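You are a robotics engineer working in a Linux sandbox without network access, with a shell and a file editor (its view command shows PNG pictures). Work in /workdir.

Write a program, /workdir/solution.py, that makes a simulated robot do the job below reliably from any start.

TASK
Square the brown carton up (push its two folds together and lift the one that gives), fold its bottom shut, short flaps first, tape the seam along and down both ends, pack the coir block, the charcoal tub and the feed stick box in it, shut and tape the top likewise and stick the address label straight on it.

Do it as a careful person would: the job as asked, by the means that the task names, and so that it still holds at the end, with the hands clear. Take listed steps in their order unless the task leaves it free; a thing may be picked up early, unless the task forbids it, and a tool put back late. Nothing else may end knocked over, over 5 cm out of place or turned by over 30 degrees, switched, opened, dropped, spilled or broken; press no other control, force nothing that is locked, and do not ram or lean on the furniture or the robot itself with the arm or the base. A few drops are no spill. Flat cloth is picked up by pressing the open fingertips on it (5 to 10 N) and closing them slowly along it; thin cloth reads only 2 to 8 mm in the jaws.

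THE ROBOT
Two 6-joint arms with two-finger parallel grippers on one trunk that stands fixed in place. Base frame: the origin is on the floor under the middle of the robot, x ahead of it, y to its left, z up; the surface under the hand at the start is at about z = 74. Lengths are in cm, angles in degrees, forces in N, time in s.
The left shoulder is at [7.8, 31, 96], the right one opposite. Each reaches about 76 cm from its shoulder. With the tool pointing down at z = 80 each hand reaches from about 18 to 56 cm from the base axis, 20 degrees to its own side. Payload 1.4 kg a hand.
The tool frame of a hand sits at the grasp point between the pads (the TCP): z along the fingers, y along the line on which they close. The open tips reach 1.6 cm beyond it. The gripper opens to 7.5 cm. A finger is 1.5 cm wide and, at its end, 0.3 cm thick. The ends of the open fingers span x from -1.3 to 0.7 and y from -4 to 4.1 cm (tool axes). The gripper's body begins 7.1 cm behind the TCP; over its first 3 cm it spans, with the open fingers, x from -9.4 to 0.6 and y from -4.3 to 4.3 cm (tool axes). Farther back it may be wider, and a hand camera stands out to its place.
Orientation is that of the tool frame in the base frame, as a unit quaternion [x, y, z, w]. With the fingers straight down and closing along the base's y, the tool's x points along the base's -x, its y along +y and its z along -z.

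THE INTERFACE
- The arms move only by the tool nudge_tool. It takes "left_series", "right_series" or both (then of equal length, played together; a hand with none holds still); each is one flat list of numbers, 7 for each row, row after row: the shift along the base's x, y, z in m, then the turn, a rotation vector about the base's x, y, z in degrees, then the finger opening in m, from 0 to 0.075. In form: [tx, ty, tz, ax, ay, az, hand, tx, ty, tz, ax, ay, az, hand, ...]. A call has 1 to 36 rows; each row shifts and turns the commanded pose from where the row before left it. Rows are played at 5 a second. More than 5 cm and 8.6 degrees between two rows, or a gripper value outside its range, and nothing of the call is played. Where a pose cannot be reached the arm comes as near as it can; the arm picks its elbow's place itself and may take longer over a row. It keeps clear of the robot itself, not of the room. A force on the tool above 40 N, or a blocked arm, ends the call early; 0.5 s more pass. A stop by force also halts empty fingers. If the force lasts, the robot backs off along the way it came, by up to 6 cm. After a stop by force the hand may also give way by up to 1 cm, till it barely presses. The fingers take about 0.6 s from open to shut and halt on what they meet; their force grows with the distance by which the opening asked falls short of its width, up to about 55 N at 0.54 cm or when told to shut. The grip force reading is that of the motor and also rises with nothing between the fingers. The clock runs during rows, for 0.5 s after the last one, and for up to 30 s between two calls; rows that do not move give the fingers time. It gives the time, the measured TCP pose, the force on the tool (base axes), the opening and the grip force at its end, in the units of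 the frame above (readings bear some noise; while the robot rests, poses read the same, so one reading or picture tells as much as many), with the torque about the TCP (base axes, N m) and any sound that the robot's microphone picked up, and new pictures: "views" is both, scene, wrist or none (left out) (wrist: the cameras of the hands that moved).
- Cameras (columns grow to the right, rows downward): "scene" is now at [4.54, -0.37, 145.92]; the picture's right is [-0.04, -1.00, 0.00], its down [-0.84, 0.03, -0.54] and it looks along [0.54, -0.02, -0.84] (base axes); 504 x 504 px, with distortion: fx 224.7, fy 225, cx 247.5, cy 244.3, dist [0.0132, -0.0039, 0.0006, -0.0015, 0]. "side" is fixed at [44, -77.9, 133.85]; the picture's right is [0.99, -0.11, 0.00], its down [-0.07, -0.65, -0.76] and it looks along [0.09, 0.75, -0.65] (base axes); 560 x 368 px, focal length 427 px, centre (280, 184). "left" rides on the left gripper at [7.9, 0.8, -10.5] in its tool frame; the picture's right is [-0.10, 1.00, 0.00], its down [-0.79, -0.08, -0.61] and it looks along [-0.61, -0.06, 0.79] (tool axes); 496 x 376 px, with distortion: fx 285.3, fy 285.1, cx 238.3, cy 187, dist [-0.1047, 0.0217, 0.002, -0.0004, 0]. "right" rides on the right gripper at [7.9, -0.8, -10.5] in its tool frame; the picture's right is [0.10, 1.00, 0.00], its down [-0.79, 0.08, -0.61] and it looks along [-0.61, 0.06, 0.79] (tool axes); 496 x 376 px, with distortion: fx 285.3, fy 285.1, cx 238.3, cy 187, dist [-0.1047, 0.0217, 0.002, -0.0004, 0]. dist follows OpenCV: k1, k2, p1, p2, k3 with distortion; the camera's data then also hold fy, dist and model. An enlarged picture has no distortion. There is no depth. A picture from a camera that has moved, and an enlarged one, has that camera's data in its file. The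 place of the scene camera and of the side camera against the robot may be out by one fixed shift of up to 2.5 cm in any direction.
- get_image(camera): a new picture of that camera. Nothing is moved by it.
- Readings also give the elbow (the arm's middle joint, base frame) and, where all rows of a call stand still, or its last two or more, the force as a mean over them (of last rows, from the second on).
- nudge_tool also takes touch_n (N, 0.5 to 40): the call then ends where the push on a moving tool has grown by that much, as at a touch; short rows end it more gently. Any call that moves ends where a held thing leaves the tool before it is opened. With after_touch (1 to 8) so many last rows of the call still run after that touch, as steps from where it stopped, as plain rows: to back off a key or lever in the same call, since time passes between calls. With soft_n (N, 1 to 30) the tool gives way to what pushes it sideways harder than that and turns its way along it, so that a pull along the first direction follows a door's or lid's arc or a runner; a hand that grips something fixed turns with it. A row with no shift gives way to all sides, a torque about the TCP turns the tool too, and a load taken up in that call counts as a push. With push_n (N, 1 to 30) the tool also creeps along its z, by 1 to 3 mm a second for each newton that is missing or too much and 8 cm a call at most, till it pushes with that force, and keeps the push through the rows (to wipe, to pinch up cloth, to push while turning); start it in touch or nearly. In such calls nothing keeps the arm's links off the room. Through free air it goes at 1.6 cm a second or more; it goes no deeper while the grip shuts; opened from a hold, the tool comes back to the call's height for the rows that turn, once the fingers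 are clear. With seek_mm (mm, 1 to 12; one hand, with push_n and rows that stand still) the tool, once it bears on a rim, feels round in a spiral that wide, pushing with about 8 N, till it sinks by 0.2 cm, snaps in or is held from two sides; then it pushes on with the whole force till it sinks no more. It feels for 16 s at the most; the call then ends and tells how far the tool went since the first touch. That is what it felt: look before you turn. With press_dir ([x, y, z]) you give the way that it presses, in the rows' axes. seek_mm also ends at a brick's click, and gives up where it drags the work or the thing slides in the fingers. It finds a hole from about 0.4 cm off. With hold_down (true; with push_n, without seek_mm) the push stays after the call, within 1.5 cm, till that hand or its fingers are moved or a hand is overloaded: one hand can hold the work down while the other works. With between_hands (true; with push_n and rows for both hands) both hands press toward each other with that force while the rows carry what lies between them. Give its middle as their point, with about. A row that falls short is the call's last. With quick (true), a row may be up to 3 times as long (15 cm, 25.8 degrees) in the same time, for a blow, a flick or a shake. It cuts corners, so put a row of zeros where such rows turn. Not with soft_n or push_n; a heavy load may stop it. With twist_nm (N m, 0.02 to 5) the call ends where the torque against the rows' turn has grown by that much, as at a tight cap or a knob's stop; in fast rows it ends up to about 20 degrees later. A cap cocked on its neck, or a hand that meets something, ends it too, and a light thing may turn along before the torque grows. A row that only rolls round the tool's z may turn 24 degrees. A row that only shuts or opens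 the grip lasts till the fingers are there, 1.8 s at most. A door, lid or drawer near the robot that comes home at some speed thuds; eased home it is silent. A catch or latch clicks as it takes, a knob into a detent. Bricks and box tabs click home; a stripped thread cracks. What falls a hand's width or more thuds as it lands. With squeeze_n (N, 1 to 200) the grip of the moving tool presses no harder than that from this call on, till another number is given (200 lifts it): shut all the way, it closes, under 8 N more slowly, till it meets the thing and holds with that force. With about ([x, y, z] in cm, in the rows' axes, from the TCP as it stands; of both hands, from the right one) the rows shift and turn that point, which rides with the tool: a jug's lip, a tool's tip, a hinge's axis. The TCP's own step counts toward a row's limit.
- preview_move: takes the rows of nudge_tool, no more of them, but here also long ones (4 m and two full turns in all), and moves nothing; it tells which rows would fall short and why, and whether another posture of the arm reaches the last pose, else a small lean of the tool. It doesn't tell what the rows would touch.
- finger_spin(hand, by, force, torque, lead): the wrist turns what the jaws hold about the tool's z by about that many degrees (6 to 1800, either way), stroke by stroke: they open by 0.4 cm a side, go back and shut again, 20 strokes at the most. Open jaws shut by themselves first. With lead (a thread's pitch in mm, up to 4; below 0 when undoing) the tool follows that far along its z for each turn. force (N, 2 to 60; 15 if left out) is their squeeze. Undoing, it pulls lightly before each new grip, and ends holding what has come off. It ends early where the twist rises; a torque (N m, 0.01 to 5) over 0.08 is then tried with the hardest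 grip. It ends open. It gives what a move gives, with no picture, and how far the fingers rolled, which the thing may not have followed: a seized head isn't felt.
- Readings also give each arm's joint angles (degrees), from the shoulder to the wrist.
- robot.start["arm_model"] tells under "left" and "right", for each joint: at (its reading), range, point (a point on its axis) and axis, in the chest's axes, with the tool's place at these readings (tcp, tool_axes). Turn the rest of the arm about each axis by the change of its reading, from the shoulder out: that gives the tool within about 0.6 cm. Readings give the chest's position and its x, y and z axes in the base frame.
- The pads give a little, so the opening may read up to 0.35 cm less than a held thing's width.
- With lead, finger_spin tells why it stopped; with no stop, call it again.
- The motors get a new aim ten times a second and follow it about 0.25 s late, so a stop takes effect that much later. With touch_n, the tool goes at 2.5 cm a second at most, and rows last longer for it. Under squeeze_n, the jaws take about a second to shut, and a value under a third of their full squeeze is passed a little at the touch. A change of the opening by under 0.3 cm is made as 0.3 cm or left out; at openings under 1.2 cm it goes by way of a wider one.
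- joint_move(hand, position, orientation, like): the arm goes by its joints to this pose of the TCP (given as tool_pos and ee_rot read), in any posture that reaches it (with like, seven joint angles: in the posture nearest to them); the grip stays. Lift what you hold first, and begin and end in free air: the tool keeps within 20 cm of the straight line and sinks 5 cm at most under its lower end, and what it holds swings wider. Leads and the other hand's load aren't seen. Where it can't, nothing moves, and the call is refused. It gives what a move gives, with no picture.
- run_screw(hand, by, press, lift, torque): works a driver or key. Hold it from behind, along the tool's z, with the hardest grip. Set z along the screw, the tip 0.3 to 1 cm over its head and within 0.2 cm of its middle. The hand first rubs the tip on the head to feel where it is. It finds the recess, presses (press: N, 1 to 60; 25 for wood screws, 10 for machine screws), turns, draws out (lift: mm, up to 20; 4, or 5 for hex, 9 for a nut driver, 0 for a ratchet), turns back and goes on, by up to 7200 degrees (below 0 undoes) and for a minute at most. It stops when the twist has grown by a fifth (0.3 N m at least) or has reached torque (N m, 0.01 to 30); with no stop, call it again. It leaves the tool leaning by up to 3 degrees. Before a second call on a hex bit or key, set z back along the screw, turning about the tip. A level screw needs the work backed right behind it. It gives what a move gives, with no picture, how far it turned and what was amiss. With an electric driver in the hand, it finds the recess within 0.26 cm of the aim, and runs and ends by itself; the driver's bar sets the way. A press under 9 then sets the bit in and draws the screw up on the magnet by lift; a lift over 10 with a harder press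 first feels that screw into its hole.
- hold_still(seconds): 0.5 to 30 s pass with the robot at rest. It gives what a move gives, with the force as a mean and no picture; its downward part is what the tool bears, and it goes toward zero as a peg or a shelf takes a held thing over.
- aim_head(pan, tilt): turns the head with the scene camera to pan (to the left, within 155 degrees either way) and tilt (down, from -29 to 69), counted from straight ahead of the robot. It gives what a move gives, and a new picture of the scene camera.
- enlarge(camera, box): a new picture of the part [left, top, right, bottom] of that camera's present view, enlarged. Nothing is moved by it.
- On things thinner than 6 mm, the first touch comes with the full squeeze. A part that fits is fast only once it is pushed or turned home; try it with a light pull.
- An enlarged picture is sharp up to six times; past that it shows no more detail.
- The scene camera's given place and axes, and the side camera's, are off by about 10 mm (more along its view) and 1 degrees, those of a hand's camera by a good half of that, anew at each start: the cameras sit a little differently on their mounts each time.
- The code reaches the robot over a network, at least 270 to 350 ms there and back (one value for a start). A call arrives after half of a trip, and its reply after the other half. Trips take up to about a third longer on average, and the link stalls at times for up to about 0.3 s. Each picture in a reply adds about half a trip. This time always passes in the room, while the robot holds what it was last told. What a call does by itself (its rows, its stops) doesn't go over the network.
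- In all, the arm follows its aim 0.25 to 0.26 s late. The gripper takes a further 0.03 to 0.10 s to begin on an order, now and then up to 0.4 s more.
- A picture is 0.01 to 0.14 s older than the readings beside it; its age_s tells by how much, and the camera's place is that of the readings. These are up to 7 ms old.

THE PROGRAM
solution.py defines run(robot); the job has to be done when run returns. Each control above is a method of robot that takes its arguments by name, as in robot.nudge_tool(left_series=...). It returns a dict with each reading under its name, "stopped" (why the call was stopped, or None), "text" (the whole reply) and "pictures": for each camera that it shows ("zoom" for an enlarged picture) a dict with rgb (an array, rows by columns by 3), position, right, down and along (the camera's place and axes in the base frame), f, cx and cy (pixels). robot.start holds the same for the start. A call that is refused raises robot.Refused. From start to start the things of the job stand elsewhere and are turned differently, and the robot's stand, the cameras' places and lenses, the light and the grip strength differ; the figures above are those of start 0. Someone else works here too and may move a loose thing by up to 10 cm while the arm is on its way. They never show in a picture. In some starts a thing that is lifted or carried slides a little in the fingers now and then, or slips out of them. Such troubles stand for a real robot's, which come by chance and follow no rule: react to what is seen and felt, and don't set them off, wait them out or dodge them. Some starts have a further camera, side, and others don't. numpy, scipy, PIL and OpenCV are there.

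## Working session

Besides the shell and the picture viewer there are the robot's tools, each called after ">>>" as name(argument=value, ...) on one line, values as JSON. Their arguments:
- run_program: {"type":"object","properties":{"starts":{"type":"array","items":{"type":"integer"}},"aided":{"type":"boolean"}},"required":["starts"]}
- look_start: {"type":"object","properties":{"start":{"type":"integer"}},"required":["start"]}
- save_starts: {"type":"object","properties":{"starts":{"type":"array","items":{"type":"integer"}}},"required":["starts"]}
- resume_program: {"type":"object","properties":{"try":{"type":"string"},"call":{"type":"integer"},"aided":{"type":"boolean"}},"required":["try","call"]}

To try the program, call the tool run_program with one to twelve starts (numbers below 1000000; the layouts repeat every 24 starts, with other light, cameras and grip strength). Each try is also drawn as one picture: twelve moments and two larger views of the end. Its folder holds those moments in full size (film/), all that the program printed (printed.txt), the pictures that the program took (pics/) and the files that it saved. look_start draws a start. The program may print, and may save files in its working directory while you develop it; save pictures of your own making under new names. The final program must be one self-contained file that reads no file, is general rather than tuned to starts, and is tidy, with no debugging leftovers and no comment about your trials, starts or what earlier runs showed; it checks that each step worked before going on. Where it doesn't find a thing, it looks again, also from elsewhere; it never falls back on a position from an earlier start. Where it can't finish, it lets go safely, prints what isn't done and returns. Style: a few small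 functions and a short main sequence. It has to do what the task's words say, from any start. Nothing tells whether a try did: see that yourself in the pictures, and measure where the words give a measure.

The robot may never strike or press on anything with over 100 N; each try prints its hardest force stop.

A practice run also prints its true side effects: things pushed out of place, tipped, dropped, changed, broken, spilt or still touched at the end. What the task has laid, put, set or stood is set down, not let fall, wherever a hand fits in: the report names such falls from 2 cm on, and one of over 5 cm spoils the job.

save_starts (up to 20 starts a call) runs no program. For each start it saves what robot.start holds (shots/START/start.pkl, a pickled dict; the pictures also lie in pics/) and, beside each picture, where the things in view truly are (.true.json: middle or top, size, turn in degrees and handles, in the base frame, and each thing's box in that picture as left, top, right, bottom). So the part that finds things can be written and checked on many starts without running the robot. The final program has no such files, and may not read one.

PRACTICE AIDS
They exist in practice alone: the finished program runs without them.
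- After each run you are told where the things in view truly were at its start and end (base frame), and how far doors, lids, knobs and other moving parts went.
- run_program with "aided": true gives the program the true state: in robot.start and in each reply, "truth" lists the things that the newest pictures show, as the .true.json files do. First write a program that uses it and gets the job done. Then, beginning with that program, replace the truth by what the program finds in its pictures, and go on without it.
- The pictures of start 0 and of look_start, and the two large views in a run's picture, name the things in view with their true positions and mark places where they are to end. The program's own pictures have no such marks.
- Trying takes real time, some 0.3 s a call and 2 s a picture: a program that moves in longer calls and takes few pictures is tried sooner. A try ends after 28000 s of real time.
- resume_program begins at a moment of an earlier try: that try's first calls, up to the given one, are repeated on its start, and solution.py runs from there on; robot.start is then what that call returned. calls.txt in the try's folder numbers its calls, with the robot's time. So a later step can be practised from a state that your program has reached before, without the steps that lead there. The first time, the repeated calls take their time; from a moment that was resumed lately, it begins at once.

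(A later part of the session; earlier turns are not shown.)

```bash
cd /workdir; ls; wc -l src/*.py
```

```text
b.py
m
old
pics
runs
shots
solution.py
src
start0
tmp
   210 src/a_geo.py
   118 src/b_view.py
   120 src/b_wshape.py
   139 src/c_rig.py
   122 src/d_cal.py
   118 src/dev1.py
   171 src/e_plan.py
    67 src/f_carton.py
    40 src/g_a_things.py
    76 src/g_job.py
   156 src/g_look.py
   135 src/g_see.py
   176 src/h_square.py
    37 src/harness.py
   142 src/i_turn.py
   128 src/j_flaps.py
   259 src/k_tape.py
   169 src/l_pack.py
    95 src/m_label.py
    82 src/y_main.py
  2560 total
```

```bash
cd /workdir; cat src/k_tape.py
```

```text
# ---------------------------------------------------------------- the tape gun

GUN_WEIGHT, GUN_MIDDLE = 4.5, vec(2.5, 0, 2.7)
GUN_BALLS = np.array([(*(ROLL + 2.9 * heading(a)), 2.9) for a in range(0, 360, 45)]
                     + [(x, -1.7, 3, 1.6) for x in (-14, -11.5, -9, -6.5, -4)]
                     + [(14.2, -5.1, z, 1.25) for z in (1.2, 3, 4.6)] + [(12.5, -3, z, 0.8) for z in (0.8, 3, 5)])


def gun_grip(tilt, along, side, lean=0):
    """The tool pose on the gun's handle; side is 1 with the hand's camera towards the roll, else -1."""
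    return Pose((along, -1.7, 2.6), rot(X, lean) @ tool_axes(vec(sin(tilt), 0, -cos(tilt)), X * side))


TAPING_GRIP = gun_grip(10, -4.8, 1)


def grip_rooms(job, gun, grip):
    """The margins of the open right hand on the lying gun and above it."""
    boxes = job.space.boxes([GUN], [(gun @ box, half) for box, half in KINDS[GUN].boxes[:4]])
    yield job.space.room("right", gun @ grip, boxes, 5) + 1
    yield job.space.room("right", gun @ grip + Z * 8, boxes, 5)


def take_gun(job, grip):
    pick_up(job, "right", GUN, job.places[GUN], grip, GUN_BALLS, 2.2, 5, 200)


def leave_gun(job, place):
    rig, pose = job.rig, place @ job.held["right"][1]
    job.space.travel("right", pose + Z * 4, speed=3)
    rig.feel("right", [pose + Z * 0.2], 0.7, 14)
    rig.set_grip("right", 5)
    job.release("right")
    job.put(GUN, place)
    rig.move({"right": pose + Z * 8}, speed=2)
    job.park("right")
    locate(job, GUN, radius=20)


def move_gun(job, places):
    """Carries the gun to the first of these places that can be reached."""
    locate(job, GUN)
    grips = [grip for grip in product(range(-10, 51, 10), (-5, -6.5), (-1, 1), (0, -15, 15, -30))
             if min(grip_rooms(job, job.places[GUN], gun_grip(*grip))) > 0.2]
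    rooms = lambda o: chain(grip_rooms(job, places[o[0]], gun_grip(*o[1:4])), grip_rooms(job, job.places[GUN], gun_grip(*o[1:])))
    place, *grip = job.space.best([(place, *grip) for place in range(len(places)) for grip in grips], rooms, "move the tape gun",
                                  lambda o: o[0] / 50 + abs(o[1] - 10) / 200 - (o[2] + 5) / 6 + abs(o[4]) / 15, enough=1.5)
    take_gun(job, gun_grip(*grip))
    job.hold("right", GUN, gun_grip(*grip[:3]), GUN_BALLS)
    leave_gun(job, places[place])


def lay_gun_ready(job):
    """Lays the gun aside, turned so that the hand can take it the way round that taping needs."""
    if GUN in job.turned and min(grip_rooms(job, job.places[GUN], TAPING_GRIP)) > 0.5:
        return
    roll, things = job.homes[GUN] @ ROLL, job.space.boxes([GUN, "table"])
    gap = lambda place: things.gaps(carried(place, GUN_BALLS)).min()
    places = [placed(vec(x, y, roll[2]), rot(Z, yaw), ROLL) for x, y, yaw in product(
        np.arange(job.edge + 8, roll[0] + 1, 2), range(-62, -47, 2), (35, 42, 50, 60))]
    places = [place for place in places if gap(place) > 1.5 and min(grip_rooms(job, place, TAPING_GRIP)) > 1.2]
    move_gun(job, sorted(places, key=lambda place: norm(place @ ROLL - (41, -59, 77)) - min(gap(place), 8))[:40])
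    job.turned.add(GUN)


def put_gun_back(job):
    for attempt in range(4):
        off, turn = job.places[GUN].gap(job.homes[GUN])
        if off < 2.5 and turn < 12:
            return
        try:
            move_gun(job, [job.homes[GUN] + shift for shift in (0 * X, -1.5 * X, Y - X)])
        except NoWay:
            lay_gun_ready(job)
    raise Failed("the tape gun is not back in its place")


# ---------------------------------------------------------------- taping

def seam_frame(carton, end):
    """The middle of the shut end's outer face, with y along the seam to the left and z up."""
    middle = carton.middle() + carton.pose.axes[:, 0] * end * (HEIGHT / 2 + CARD)
    return level(*middle[:2], carton.stance()[2], middle[2])


def gun_pose(seam, along, height, lean):
    """The tool pose that puts the roller there, the handle leaning ahead of it."""
    down, ahead = seam.axes @ vec(0, -sin(lean), -cos(lean)), seam.axes @ vec(0, cos(lean), -sin(lean))
    return placed(seam @ vec(0, along, height), np.column_stack([down, -ahead, cross(ahead, down)]), ROLLER) @ TAPING_GRIP


class Strip:
    """A strip of tape being laid; `aim` is the seam as the hand has to follow it to keep the roller on it."""

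    def __init__(self, job, seam):
        self.job, self.rig, self.seam, self.aim = job, job.rig, seam, seam

    def poses(self, points):
        """What to aim at for each point (along, height, lean, push along, push up) of the roller's way."""
        held, press = TAPING_GRIP.inverse(), self.job.press
        return [press("right", press("right", gun_pose(self.aim, *point[:3]), Z * GUN_WEIGHT, held @ GUN_MIDDLE),
                      self.aim.axes @ vec(0, *point[3:]), held @ ROLLER) for point in points]

    def roll(self, *points, speed=0.8):
        """Leads the roller through these points and gives what was heard."""
        self.rig.move({"right": self.poses(points)}, speed=speed, rest=2)
        return self.rig.state["text"]

    def roller(self):
        return self.aim.inverse() @ (self.rig.pose("right") @ (TAPING_GRIP.inverse() @ ROLLER))

    def centre(self):
        """Steers to the seam by the edge between the roller's black end and its tape, if the head can see that."""
        middle = vec(0, self.roller()[1], max(self.roller()[2], 1.2))
        view = self.rig.zoom(around_point(self.seam @ middle, 7))
        facing = unit((self.seam.inverse() @ view.camera.pos - middle) * (0, 1, 1))
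        across = np.arange(-7, 1.5, 0.05)
        lines = np.array([middle + 1.2 * rot(X, turn) @ facing + across[:, None] * X for turn in range(-30, 31, 15)])
        tint = tints(cv2.GaussianBlur(view.rgb, (0, 0), 1))
        red, bright = (sample(tint[..., k], view.pixels(self.seam @ lines)).mean(0) for k in (0, 2))
        edge = max(range(36, len(across) - 8), key=lambda k: (red + bright)[k + 4] - (red + bright)[k - 4])
        if red[edge + 7] - red[edge - 7] > 0.2 and min(bright[edge - 34], bright[edge + 7]) - bright[edge - 7] > 0.4:
            self.aim -= self.seam.axes[:, 0] * np.clip(across[edge] + 2.6, -2, 2)

    def up_first_wall(self):
        """Rolls up the first wall till the roller is felt to slip over the edge."""
        self.roll((-15, 2.5, -25, 0, 0), speed=2)
        self.centre()
        self.roll((-15, -4.8, -25, 0, 0), speed=2)
        start = self.roll((-14, -4.8, -25, 0, 0), (-12.5, -4.8, -25, 5, 0), speed=0.5)
        if " rip" not in start + self.roll((self.roller()[1], -3.2, -25, 4.2, 0)):
            raise Failed("the tape did not stick on the first wall")
        wall, sounds = self.roller()[1], ""
        for height in np.arange(-2.5, 4, 0.7):
            sounds += self.roll((wall, height, -25, 4.2, 0))
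            if self.roller()[1] > wall + 1:
                self.aim += self.seam.axes @ vec(0.5, 0, height - 0.5)
                return sounds + self.roll((wall + 1, 1.2, -25, 1, -7))
        raise Failed("the tape gun did not get over the first edge")

    def along_top(self, *points):
        sounds = ""
        for along, lean, push in points:
            self.centre()
            sounds += self.roll((along, 1.2, lean, 1, -push))
        return sounds

    def down_last_wall(self):
        """Rolls on till the roller is felt to drop off the edge, then down the last wall."""
        top, sounds = self.roller()[2], ""
        for along in np.arange(9.2, 16, 0.7):
            sounds += self.roll((along, 1.2, 45, 1, -6))
            if self.roller()[2] < top - 0.8:
                self.wall = along + 0.8
                sounds += self.roll((self.wall, -1.7, 53, -1, 0), (self.wall, -2, 53, -4.5, 0))
                return sounds + self.roll((self.wall, -3.7, 53, -4.5, 0))
        raise Failed("the tape gun did not get over the last edge")

    def cut(self):
        """Ends the strip half way down the wall, tilts the gun till its blade meets the wall, and draws it off."""
        self.roll((self.wall, -5.3, 53, -4.5, 0))
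        for lean in (35, 25, 15):
            if "snap" in self.roll((self.wall, -5.3, lean, -4.5, 0)):
                break
        self.roll((self.wall + 2.5, -5.3, lean, 0, 0))


def bear_down(job, pose, asked, force):
    """The left fingertips press down at about this pose, and harder until they feel the force."""
    for attempt in range(6):
        job.rig.move({"left": job.press("left", pose, -Z * asked)}, speed=0.6, rest=3)
        missing = force - job.rig.force("left")[2]
        if missing < 3:
            return
        asked += min(0.9 * missing, 12)
    raise Failed("the left hand found no hold on the carton")


def hold_flaps(job, seam, end):
    """The open left hand presses both long flaps shut ahead of the gun."""
    space, shut = job.space, job.around(job.carton.changed(flaps={(wall, end): 90 for wall in LONG}))
    gun = space.balls("right", gun_pose(seam, 0, 1.2, 0))

    turns = tips_first(rot(X, -lean) @ tool_axes(-Z, Y * side) for lean in range(10, 70, 5) for side in (1, -1))
    pose = lambda axes, height: touching(seam @ vec(0, 8.5, height), seam.axes @ axes, Z, OPEN)

    def rooms(axes):
        yield space.room("left", pose(axes, 0), shut, OPEN, gun, (pose(axes, 0) @ TIP, 6))
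        yield space.room("left", pose(axes, 6.5), space.boxes(), OPEN)
    choice = space.best(turns, rooms, "hold the flaps", lambda axes: 2.3 * abs(axes[1, 2] + sin(35)))
    space.travel("left", pose(choice, 6.5), width=OPEN)
    job.rig.move({"left": [job.press("left", pose(choice, height), -Z * 22 * max(0, 1 - height / 4.5))
                           for height in range(5, 0, -1)]}, speed=0.6)
    bear_down(job, pose(choice, 0), 22, 20)
    job.expect(job.carton.changed(flaps={(wall, end): 90 for wall in LONG}))
    return pose(choice, 0)


def hold_carton(job, strip):
    """The left fingertips press on the far flap, clear of the gun's way over the last edge."""
    space, boxes, seam = job.space, job.space.boxes(), strip.seam
    way = [(0, 1.2, 0, 1, -10), (4, 1.2, 20, 1, -10), (8.5, 1.2, 45, 1, -6), (12.5, 1.2, 46, 1, -6),
           (13.3, -1.5, 54, -1, 0), (13.3, -5.5, 54, -4.5, 0)]
    gun = np.vstack([space.balls("right", gun_pose(seam, *point[:3])) for point in way])
    turns = [axes for axes in tips_first(tool_turns(72, 12)) if axes[:, 2] @ seam.axes[:, 0] < 0.1]
    pose = lambda o: touching(seam @ vec(5.6, o[1], 0), o[0], Z)

    def rooms(o):
        yield space.room("left", pose(o), boxes, SHUT, gun, (pose(o) @ TIP, 6))
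        yield 0 if job.rig.in_the_way(job.press("left", pose(o), -Z * 28), strip.poses(way)) else 9
    choice = space.best(product(turns, (2, 7)), rooms, "hold the carton", lambda o: 2 + 2 * o[0][2, 2], enough=1.5)
    space.travel("left", pose(choice) + Z * 2.5, width=SHUT)
    bear_down(job, pose(choice), 16, 23)
    return pose(choice)


def lift_off(job, pose):
    job.rig.move({"left": [pose, pose + Z * 3]}, speed=1)


def tape_is_seen(job, seam):
    """Whether the tape's red shows all along the seam and down the left wall, which the head can see."""
    top = np.array([(0, along, 0) for along in np.arange(-10, 10.1, 1.25)])
    tail = np.array([(0, LENGTH / 2 + CARD, -depth) for depth in np.arange(1.5, 4.1, 0.5)])
    view = job.rig.zoom(around_point(seam.pos, 15))
    red = lambda points: sample(tints(cv2.GaussianBlur(view.rgb, (0, 0), 1.5))[..., 0], view.pixels(seam @ points))
    redder = lambda line: np.minimum(red(line - X), red(line + X)) - (red(line - 5 * X) + red(line + 5 * X)) / 2
    return redder(top).min() > 0.04 and redder(tail).mean() > 0.022


def tape_seam(job, end):
    shift_to(job, job.place)
    locate(job, GUN)
    lay_gun_ready(job)
    take_gun(job, TAPING_GRIP)
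    seam = seam_frame(job.carton, end)
    job.space.travel("right", gun_pose(seam, -16, -5, -22))
    confirm_carton(job)
    held = hold_flaps(job, seam, end)
    see_carton(job, shut=end)
    strip = Strip(job, seam_frame(job.carton, end))
    sounds = strip.up_first_wall() + strip.along_top((-8, -12, 10), (-4, 0, 10), (0, 0, 10))
    lift_off(job, held)
    held = hold_carton(job, strip)
    sounds += strip.along_top((4, 20, 10), (8.5, 45, 6)) + strip.down_last_wall()
    strip.cut()
    lift_off(job, held)
    job.park("left")
    leave_gun(job, job.places[GUN])
    see_carton(job)
    if min(job.carton.flaps[wall, end] for wall in LONG) < 72:
        raise Failed("the tape does not hold the flaps")
    if "snap" in sounds or not tape_is_seen(job, seam_frame(job.carton, end)):
        raise Failed("the tape has a gap")
    job.taped.add(end)
    job.seen = job.carton.changed(flaps={(wall, end): 90 for wall in LONG + SHORT})
    job.expect(job.seen)
```

```bash
cd /workdir; cat src/c_rig.py src/e_plan.py src/g_job.py src/y_main.py
```

```text
# ---------------------------------------------------------------- the robot

def hand_camera(hand):
    s = SIDE[hand]
    along, down = vec(-0.61, -0.06 * s, 0.79), vec(-0.79, -0.08 * s, -0.61)
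    return Pose((7.9, 0.8 * s, -10.5), tool_axes(along, cross(down, along)))


class Rig:
    """The robot, moved and read in true room coordinates."""

    def __init__(self, robot):
        self.robot, self.state = robot, robot.start
        self.arms = {hand: Arm(hand) for hand in SIDE}
        self.sent = {hand: self.read(hand) for hand in SIDE}
        self.grip = {hand: OPEN for hand in SIDE}
        self.head, self.whole = Pose(), None
        self.greys = {camera: [] for camera in ("scene", *SIDE)}

    def read(self, hand):
        return Pose(self.state[hand + "_tool_pos"], Rotation.from_quat(self.state[hand + "_ee_rot"]).as_matrix())

    def pose(self, hand):
        return self.arms[hand].true(self.read(hand))

    def aim(self, hand):
        return self.arms[hand].true(self.sent[hand])

    def force(self, hand):
        return np.array(self.state[hand + "_wrist_force"])

    def width(self, hand):
        return self.state[hand + "_gripper_width"]

    def _steps(self, ways, grip, speed):
        """Cuts the hands' ways into rows of equal number, each a pose and an opening."""
        steps = {hand: [] for hand in ways}
        last = {hand: self.aim(hand) for hand in ways}
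        for leg in zip(*ways.values()):
            gaps = [last[hand].gap(pose) for hand, pose in zip(ways, leg)]
            count = int(max(max(length / speed, angle / min(7.0, 4 * speed)) for length, angle in gaps) + 0.999) or 1
            for hand, pose in zip(ways, leg):
                opening = self.grip[hand] if grip is None else grip
                steps[hand] += [(last[hand].towards(pose, (k + 1) / count), opening) for k in range(count)]
                last[hand] = pose
        return steps

    def _rows(self, hand, steps):
        poses = [self.sent[hand]] + [self.arms[hand].reading(pose) for pose, _ in steps]
        return np.ravel([(*(new.pos - last.pos) / 100, *rotvec(new.axes @ last.axes.T), opening / 100)
                         for last, new, (_, opening) in zip(poses, poses[1:], steps)]).tolist()

    def move(self, ways, speed=3.0, grip=None, rest=0, **options):
        """Moves hands along {hand: pose or poses}, speed cm a row; with touch_n, tells whether they went all the way."""
        ways = {hand: [way] if isinstance(way, Pose) else list(way) for hand, way in ways.items()}
        steps = self._steps(ways, grip, speed)
        steps = {hand: rows + rows[-1:] * rest for hand, rows in steps.items()}
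        for first in range(0, len(next(iter(steps.values()))), 36):
            stopped = self._play({hand: rows[first:first + 36] for hand, rows in steps.items()}, options)
            if stopped and "touch_n" in options and "left the tool" not in stopped:
                return False
            if stopped:
                raise Failed("a move was " + stopped.split(";")[0])
        return True

    def _play(self, steps, options):
        self.state = self.robot.nudge_tool(**{hand + "_series": self._rows(hand, steps[hand]) for hand in steps}, **options)
        for hand, rows in steps.items():
            self.sent[hand], self.grip[hand] = self.arms[hand].reading(rows[-1][0]), rows[-1][1]
        for hand in SIDE:
            if self.state["stopped"] or hand + " hand out of reach" in self.state["text"]:
                self.sent[hand] = self.read(hand)
        return self.state["stopped"]

    def in_the_way(self, left, rights):
        """Asks the robot whether the left arm, in this pose, would keep the right hand from these poses."""
        arm = self.arms["left"]
        there = [arm.pose_at(q) for q in np.linspace(arm.joints(self.aim("left"))[0], arm.joints(left)[0], 6)]
        ways = {"left": there + [left] * len(rights), "right": [self.aim("right")] * len(there) + rights}
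        reply = self.robot.preview_move(**{hand + "_series": self._rows(hand, [(pose, self.grip[hand]) for pose in way])
                                           for hand, way in ways.items()})
        return "other arm" in reply["text"].partition("right hand")[2]

    def set_grip(self, hand, width, rest=1, **options):
        self._play({hand: [(self.aim(hand), width)] * (1 + rest)}, options)
        return self.width(hand)

    def feel(self, hand, way, speed, force):
        """Follows a way until it is stopped twice at the same place; tells whether it got to the end."""
        way, stops = list(way), []
        while not self.move({hand: way}, speed=speed, rest=1, touch_n=force):
            here = self.pose(hand)
            if any(here.gap(stop)[0] < 0.2 for stop in stops):
                return False
            stops.append(here)
            while len(way) > 1 and here.gap(way[1])[0] < way[0].gap(way[1])[0]:
                way.pop(0)
        return True

    def touch(self, hand, direction, distance):
        if self.feel(hand, [self.aim(hand) + direction * distance], 0.3, 9):
            raise Failed("the %s hand felt nothing where it should have" % hand)
        return self.pose(hand)

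    def wait(self, seconds):
        self.state = self.robot.hold_still(seconds=seconds)

    def _view(self, camera, reply, name):
        view = View(reply["pictures"][name])
        if camera in SIDE:
            reading = self.read(camera)
            view.q, view.nominal = joints_for(camera, reading)[0], reading.inverse() @ view.camera
        else:
            view.nominal = view.camera
        greys = self.greys[camera] = (self.greys[camera] + [grey_tint(view.rgb)])[:8]
        view.source, view.grey = camera, vec(*np.percentile(greys, 25, axis=0)[:2], np.median(greys, 0)[2])
        return self.locate(view)

    def locate(self, view):
        """Gives a view its camera's true pose."""
        known = view.source in SIDE
        view.camera = self.arms[view.source].camera(view.q, view.nominal) if known else self.head @ view.nominal
        return view

    def look(self, camera):
        return self._view(camera, self.robot.get_image(camera=camera), camera)

    def face_table(self):
        self.whole = self._view("scene", self.robot.aim_head(pan=-15, tilt=58), "scene")

    def zoom(self, points):
        """An enlarged picture of the scene camera round these points."""
        whole = self.locate(self.whole)
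        pixels = whole.pixels(points)
        low, high = pixels.min(0), pixels.max(0)
        half = whole.size * min(0.5, max(((high - low) / whole.size).max() / 2, 0.06))
        middle = np.clip((low + high) / 2, half, whole.size - half)
        box = [float(value) for value in (*(middle - half), *(middle + half))]
        return self._view("scene", self.robot.enlarge(camera="scene", box=box), "zoom")

# ---------------------------------------------------------------- keeping clear of things

FINGER = np.array([(x, y, z, r) for xs, y, z, r in (
    ((0.45, -0.15), 0.1, 1.38, 0.22), ((0.35, -0.9), 0.15, 0.5, 0.33), ((0.3, -0.9, -2.1), 0.25, -0.6, 0.4),
    ((0.15, -1.6, -3.3), 0.45, -2, 0.55), ((-0.1, -2.6, -5), 0.8, -3.5, 0.8),
    ((-0.4, -3, -5.5, -8.2), 1.2, -5.2, 1.15)) for x in xs])
PALM = np.array([(x, y, -7.25, 1.15) for x in (-0.2, -3.1, -6, -8.9) for y in (-2.9, 0, 2.9)]
                + [(-4.4, 0, -10.5, 3.1), (-4.4, 0, -13.5, 3.1), (1, 0, -11, 1.6), (4.5, 0, -11.5, 1.6),
                   (8.2, -1.3, -11.8, 2), (8.2, 1.3, -11.8, 2)])
LINK_RADII = vec(3.3, 3.3, 3.3, 4.1, 4.1, 4.3, 4, 4, 4, 4, 5, 4, 4, 4)
STAND = [(Pose((-3, 0, 70)), vec(17, 45, 19.3)), (Pose((0, 0, 120)), vec(5, 5, 32))]


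def carried(pose, balls):
    return np.column_stack([pose @ balls[:, :3], balls[:, 3]])


def hand_balls(width):
    finger = FINGER + (0, width / 2, 0, 0)
    return np.vstack([finger, finger * (1, -1, 1, 1), PALM])


def link_balls(arm, q):
    shoulder, elbow, joint, centre, _ = arm_links(arm.hand, q + arm.offsets)
    motor = unit(cross(centre - joint, heading(q[0] + 90)))
    points = [centre + 6 * motor, centre + 3.5 * motor, (centre + joint) / 2 + 4.5 * motor, centre, (centre + joint) / 2,
              *np.linspace(joint, elbow, 6), *np.linspace(elbow, shoulder, 6)[1:4]]
    return np.column_stack([arm.base @ points, LINK_RADII])


def ball_gap(these, those):
    apart = np.linalg.norm(these[:, None, :3] - those[None, :, :3], axis=2)
    return (apart - these[:, 3:] - those[:, 3]).min()


class Boxes:
    """Obstacles, each a pose and its half sizes."""

    def __init__(self, boxes):
        self.pos = np.array([pose.pos for pose, _ in boxes])[:, None]
        self.axes = np.array([pose.axes for pose, _ in boxes])
        self.half = np.array([half for _, half in boxes])[:, None]

    def gaps(self, balls):
        out = abs((balls[:, :3] - self.pos) @ self.axes) - self.half
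        return (np.linalg.norm(np.maximum(out, 0), axis=2) + np.minimum(out.max(2), 0)).min(0) - balls[:, 3]


def tool_turns(max_tilt=90, step=15, about=-Z):
    """Tool axes that point within max_tilt of a direction, with the camera on every side."""
    frame = tool_axes(about, X if abs(about[0]) < 0.9 else Z)
    return [frame @ rot(heading(side), tilt) @ rot(Z, roll)
            for tilt in np.arange(0, max_tilt + 1, step)
            for side in np.linspace(0, 360, max(1, round(360 * sin(tilt) / step)), endpoint=False)
            for roll in np.arange(0, 360, 1.5 * step)]


def stopovers(first, last):
    """Joint angles to try on the way from one posture to another: none, then the arm raised, then any nearby."""
    inside = lambda q: np.clip(q, JOINT_LOW + 10, JOINT_HIGH - 10)
    yield first
    for lift in (10, 20, 30, 42):
        for q in (first, last):
            yield inside(q + vec(0, -1, 0, 1, 0, 0) * min(lift, q[1] + 15))
    random = np.random.default_rng(0)
    for attempt in range(500):
        spread = vec(12, 12, 12, 18, 18, 18) * min(0.4 + attempt / 50, 2.5)
        yield inside(first + (last - first) * random.uniform(-0.1, 1.1) + spread * random.normal(size=6) - (0, 12, 0, -8, 0, 0))


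class Space:
    """Knows what stands in the room, rates hand poses by the room they leave and finds ways between them."""

    def __init__(self, rig):
        self.rig, self.stand = rig, Boxes(STAND)
        self.things = {"table": [(Pose((90, 0, TABLE - 20)), vec(80, 120, 20))]}
        self.loads = {hand: np.zeros((0, 4)) for hand in SIDE}

    def boxes(self, without=(), more=()):
        return Boxes([box for name, boxes in self.things.items() if name not in without for box in boxes] + list(more))

    def balls(self, hand, pose=None, width=None, q=None, load=True):
        pose = pose or self.rig.aim(hand)
        width = self.rig.width(hand) if width is None else width
        q = self.rig.arms[hand].joints(pose)[0] if q is None else q
        return np.vstack([carried(pose, np.vstack([hand_balls(width), self.loads[hand][:None if load else 0]])),
                          link_balls(self.rig.arms[hand], q)])

    def other(self, hand):
        return self.balls("left" if hand == "right" else "right")

    def room(self, hand, pose, boxes, width=None, other=None, touch=None):
        """The least of the pose's margins, in cm; touch = (point, radius) marks the part that is meant to touch."""
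        q, margin = self.rig.arms[hand].joints(pose)
        if margin < 0:
            return margin / 5
        balls = self.balls(hand, pose, width, q)
        gaps = boxes.gaps(balls)
        if touch is not None:
            gaps += 3 * np.clip(1.5 - np.linalg.norm(balls[:, :3] - touch[0], axis=1) / touch[1], 0, 1)
        apart = 9 if other is None else ball_gap(balls, other) - 1.5
        return min(margin / 5, gaps.min(), self.stand.gaps(balls[:-2]).min() - 1.5, apart)

    @staticmethod
    def best(options, rooms, what, cost=lambda option: 0, enough=2.0, least=0.2):
        """The option with the most room for its cost; rooms(option) yields its margins one by one."""
        chosen, top = None, -np.inf
        for option in sorted(options, key=cost):
            price, room = cost(option), enough
            if enough - price <= top:
                break
            for margin in rooms(option):
                room = min(room, margin)
                if room < least or room - price <= top:
                    break
            else:
                chosen, top = option, room - price
        if chosen is None:
            raise NoWay("found no way to " + what)
        return chosen

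    def way(self, hand, goal, width=None):
        """A free way by the joints from where the hand is to the goal."""
        arm, start, boxes, other = self.rig.arms[hand], self.rig.aim(hand), self.boxes(), self.other(hand)
        room = lambda pose: self.room(hand, pose, boxes, width, other)
        ends = [(pose, room(pose)) for pose in (start, goal)]

        def leg(a, b):
            poses = [arm.pose_at(q) for q in np.linspace(a, b, int(abs(b - a).max() / 4) + 2)[1:]]
            needed = lambda pose: min(1.8, *(at - 0.15 + 0.12 * norm(pose.pos - end.pos) for end, at in ends))
            return poses if all(room(pose) >= needed(pose) for pose in poses[::-1]) else None

        first, last = arm.joints(start)[0], arm.joints(goal)[0]
        trees = [[(first, [])], [(last, [])]]
        for middle in stopovers(first, last):
            links = []
            for tree in trees:
                q, path = min(tree, key=lambda node: norm(node[0] - middle))
                links.append(leg(q, middle))
                if links[-1]:
                    tree.append((middle, path + links[-1]))
            if all(links):
                return trees[0][-1][1] + trees[1][-1][1][-2::-1] + [goal]
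        raise Failed("found no free way for the %s hand" % hand)

    def travel(self, hand, goal, width=None, speed=4.5, rest=0):
        """Takes the hand to the goal; its opening changes on the way, where there is the most room."""
        before = self.rig.width(hand)
        way = self.way(hand, goal, before if width is None else max(before, width))
        legs = [(way, width, rest)]
        if width is not None and abs(width - before) > 0.5:
            boxes = self.boxes()
            rooms = [min(4, boxes.gaps(self.balls(hand, pose)).min()) for pose in [self.rig.aim(hand)] + way[:-1]]
            split = int(np.argmax(rooms))
            legs = [(way[:split], None, 0), (way[split:], width, rest)]
        for poses, grip, rows in legs:
            if poses:
                self.rig.move({hand: poses}, speed=speed, grip=grip, rest=rows)
        if self.rig.pose(hand).gap(goal)[0] > 3:
            raise Failed("the %s hand did not get where it was sent" % hand)

    def withdraw(self, hand):
        """Takes a hand out of a tight place, upwards or back along its fingers, whichever is freer."""
        start, boxes, ways = self.rig.pose(hand), self.boxes(), []
        room = lambda pose: self.room(hand, pose, boxes)
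        for direction in (Z, -start.axes[:, 2], unit(Z - start.axes[:, 2])):
            ways.append([start])
            while room(ways[-1][-1]) < 2 and len(ways[-1]) < 14 and self.rig.arms[hand].joints(ways[-1][-1])[1] > 3:
                ways[-1].append(ways[-1][-1] + direction * 1.5)
        self.rig.move({hand: max(ways, key=lambda way: sum(min(0.3, room(pose)) - 0.4 for pose in way) + room(way[-1]))}, speed=1.5)


# ---------------------------------------------------------------- the job's state

PARK = {"left": Pose((24, 42, 99), DOWN), "right": Pose((20, -57, 100), rot(Z, -45) @ DOWN)}


def other_hand(hand):
    return "left" if hand == "right" else "right"


def touching(point, axes, normal, width=SHUT):
    """The pose with these axes whose fingertips just touch the plane through a point."""
    pose = placed(point, axes, TIP)
    balls = carried(pose, hand_balls(width)[:2 * len(FINGER)])
    return pose - normal * ((balls[:, :3] - point) @ normal - balls[:, 3]).min()


def tips_first(turns, normal=Z):
    """Those tool axes with which the fingertips touch a plane first, not the fingers' sloping backs."""
    return [axes for axes in turns if (touching(0 * Z, axes, normal) @ TIP) @ normal < 0.5]


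def drawn_back(pose, distance):
    return pose @ Pose(-Z * distance)


class Job:
    """The robot and what it knows of the things."""

    def __init__(self, robot):
        self.rig = Rig(robot)
        self.space = Space(self.rig)
        self.places, self.held, self.turned, self.edge = {}, {}, set(), 19.0
        self.carton, self.seen, self.taped = None, None, set()

    def expect(self, carton):
        self.carton = carton
        self.space.things["carton"] = carton.boxes()

    def put(self, name, pose):
        self.places[name] = pose
        self.space.things[name] = [(pose @ box, half) for box, half in KINDS[name].boxes]

    def hold(self, hand, name, grip, balls):
        """Notes that a hand has taken a thing; grip is the tool's pose in the thing's frame."""
        self.space.things.pop(name, None)
        self.held[hand] = name, grip
        self.space.loads[hand] = carried(grip.inverse(), balls)

    def release(self, hand):
        self.held.pop(hand, None)
        self.space.loads[hand] = np.zeros((0, 4))

    def around(self, carton, without=(), more=()):
        """The obstacles, with the carton as given."""
        return self.space.boxes(["carton"], carton.boxes(without) + list(more))

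    def park(self, *hands):
        for hand in hands or SIDE:
            if self.rig.read(hand).gap(PARK[hand])[0] > 4:
                self.space.travel(hand, self.rig.arms[hand].true(PARK[hand]))

    def pinch(self, hand):
        if not 0.12 < self.rig.set_grip(hand, SHUT) < 0.6:
            raise Failed("the %s hand did not get hold of the flap" % hand)

    def press(self, hand, pose, force, at=TIP):
        return self.rig.arms[hand].pressing(pose, force, at)

    def hidden(self, view, point, carton=True):
        """Marks where the arms or the carton may stand between the camera and a point."""
        nearer = lambda at: norm(at - view.camera.pos) < norm(point - view.camera.pos) + 1
        balls = np.vstack([self.space.balls(hand, self.rig.pose(hand), load=False) for hand in SIDE])
        boxes = self.space.things.get("carton", []) if carton else []
        return covered(view, [ball for ball in balls if nearer(ball[:3])], [box for box in boxes if nearer(box[0].pos)])


# ---------------------------------------------------------------- the job

def back_off(job):
    """After a step has failed: frees the hands, sets down what they hold and looks at the carton again."""
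    rig = job.rig
    for hand in SIDE:
        name, grip = job.held.get(hand, (None, None))
        if name in KINDS and rig.set_grip(hand, SHUT, rest=3) < 1:
            lost = (rig.pose(hand) @ grip.inverse()).towards(job.places[name], 0.5)
            job.put(name, level(*lost.pos[:2], bearing(lost.axes[:, 0])))
            let_go(job, hand, 3)
        elif name is None and rig.width(hand) < 7:
            let_go(job, hand, min(OPEN, rig.width(hand) + 1.5))
        job.space.withdraw(hand)
    for hand, (name, _) in list(job.held.items()):
        if name == GUN:
            leave_gun(job, job.places[GUN])
        elif name in SIZES:
            set_down(job, hand, job.places[name])
    job.park()
    if job.carton and job.seen.angle < 12 and job.carton.angle < 12:
        see_flat(job)
    elif job.carton:
        see_carton(job)


def attempt(job, step, *arguments):
    """Does a step, and after each trouble backs off and tries it anew; tells whether it got done."""
    for number in range(6):
        try:
            if number:
                back_off(job)
            step(job, *arguments)
            return True
        except (Failed, job.rig.robot.Refused) as trouble:
            print("Trouble: %s." % trouble)
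    return False


STEPS = [("find the things", get_to_know),
         ("lay the tape gun ready", lay_gun_ready),
         ("square the carton up", square_up),
         ("stand it bottom up", turn_to, 90),
         ("fold the bottom's short flaps", fold_short_flaps, BOTTOM),
         ("fold the bottom's long flaps", fold_long_flaps, BOTTOM),
         ("tape the bottom", tape_seam, BOTTOM),
         ("turn the carton upright", turn_to, 270),
         ("pack the coir block", pack, COIR, 1),
         ("pack the feed stick box", pack, FEED, -1),
         ("pack the charcoal tub", pack, TUB, 1),
         ("fold the top's short flaps", fold_short_flaps, TOP),
         ("fold the top's long flaps", fold_long_flaps, TOP),
         ("tape the top", tape_seam, TOP),
         ("put the tape gun back", put_gun_back),
         ("lay the label on", lay_label),
         ("press the label on", press_label)]


def give_up(job):
    """Sets down whatever is still held, frees the hands and puts the gun back, as far as that can be done."""
    rig = job.rig
    with suppress(Failed, rig.robot.Refused):
        back_off(job)
    for hand in list(job.held):
        with suppress(Failed, rig.robot.Refused):
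            rig.feel(hand, [rig.aim(hand) + Z * (TABLE + 2 - rig.aim(hand).pos[2])], 1, 12)
            let_go(job, hand, OPEN)
            job.space.withdraw(hand)
    if GUN in job.turned:
        attempt(job, put_gun_back)


def run(robot):
    job = Job(robot)
    for number, (_, step, *arguments) in enumerate(STEPS):
        if not attempt(job, step, *arguments):
            give_up(job)
            print("Not done: %s." % "; ".join(what for what, *_ in STEPS[number:]))
            return
    print("The parcel is packed, taped and labelled.")
```

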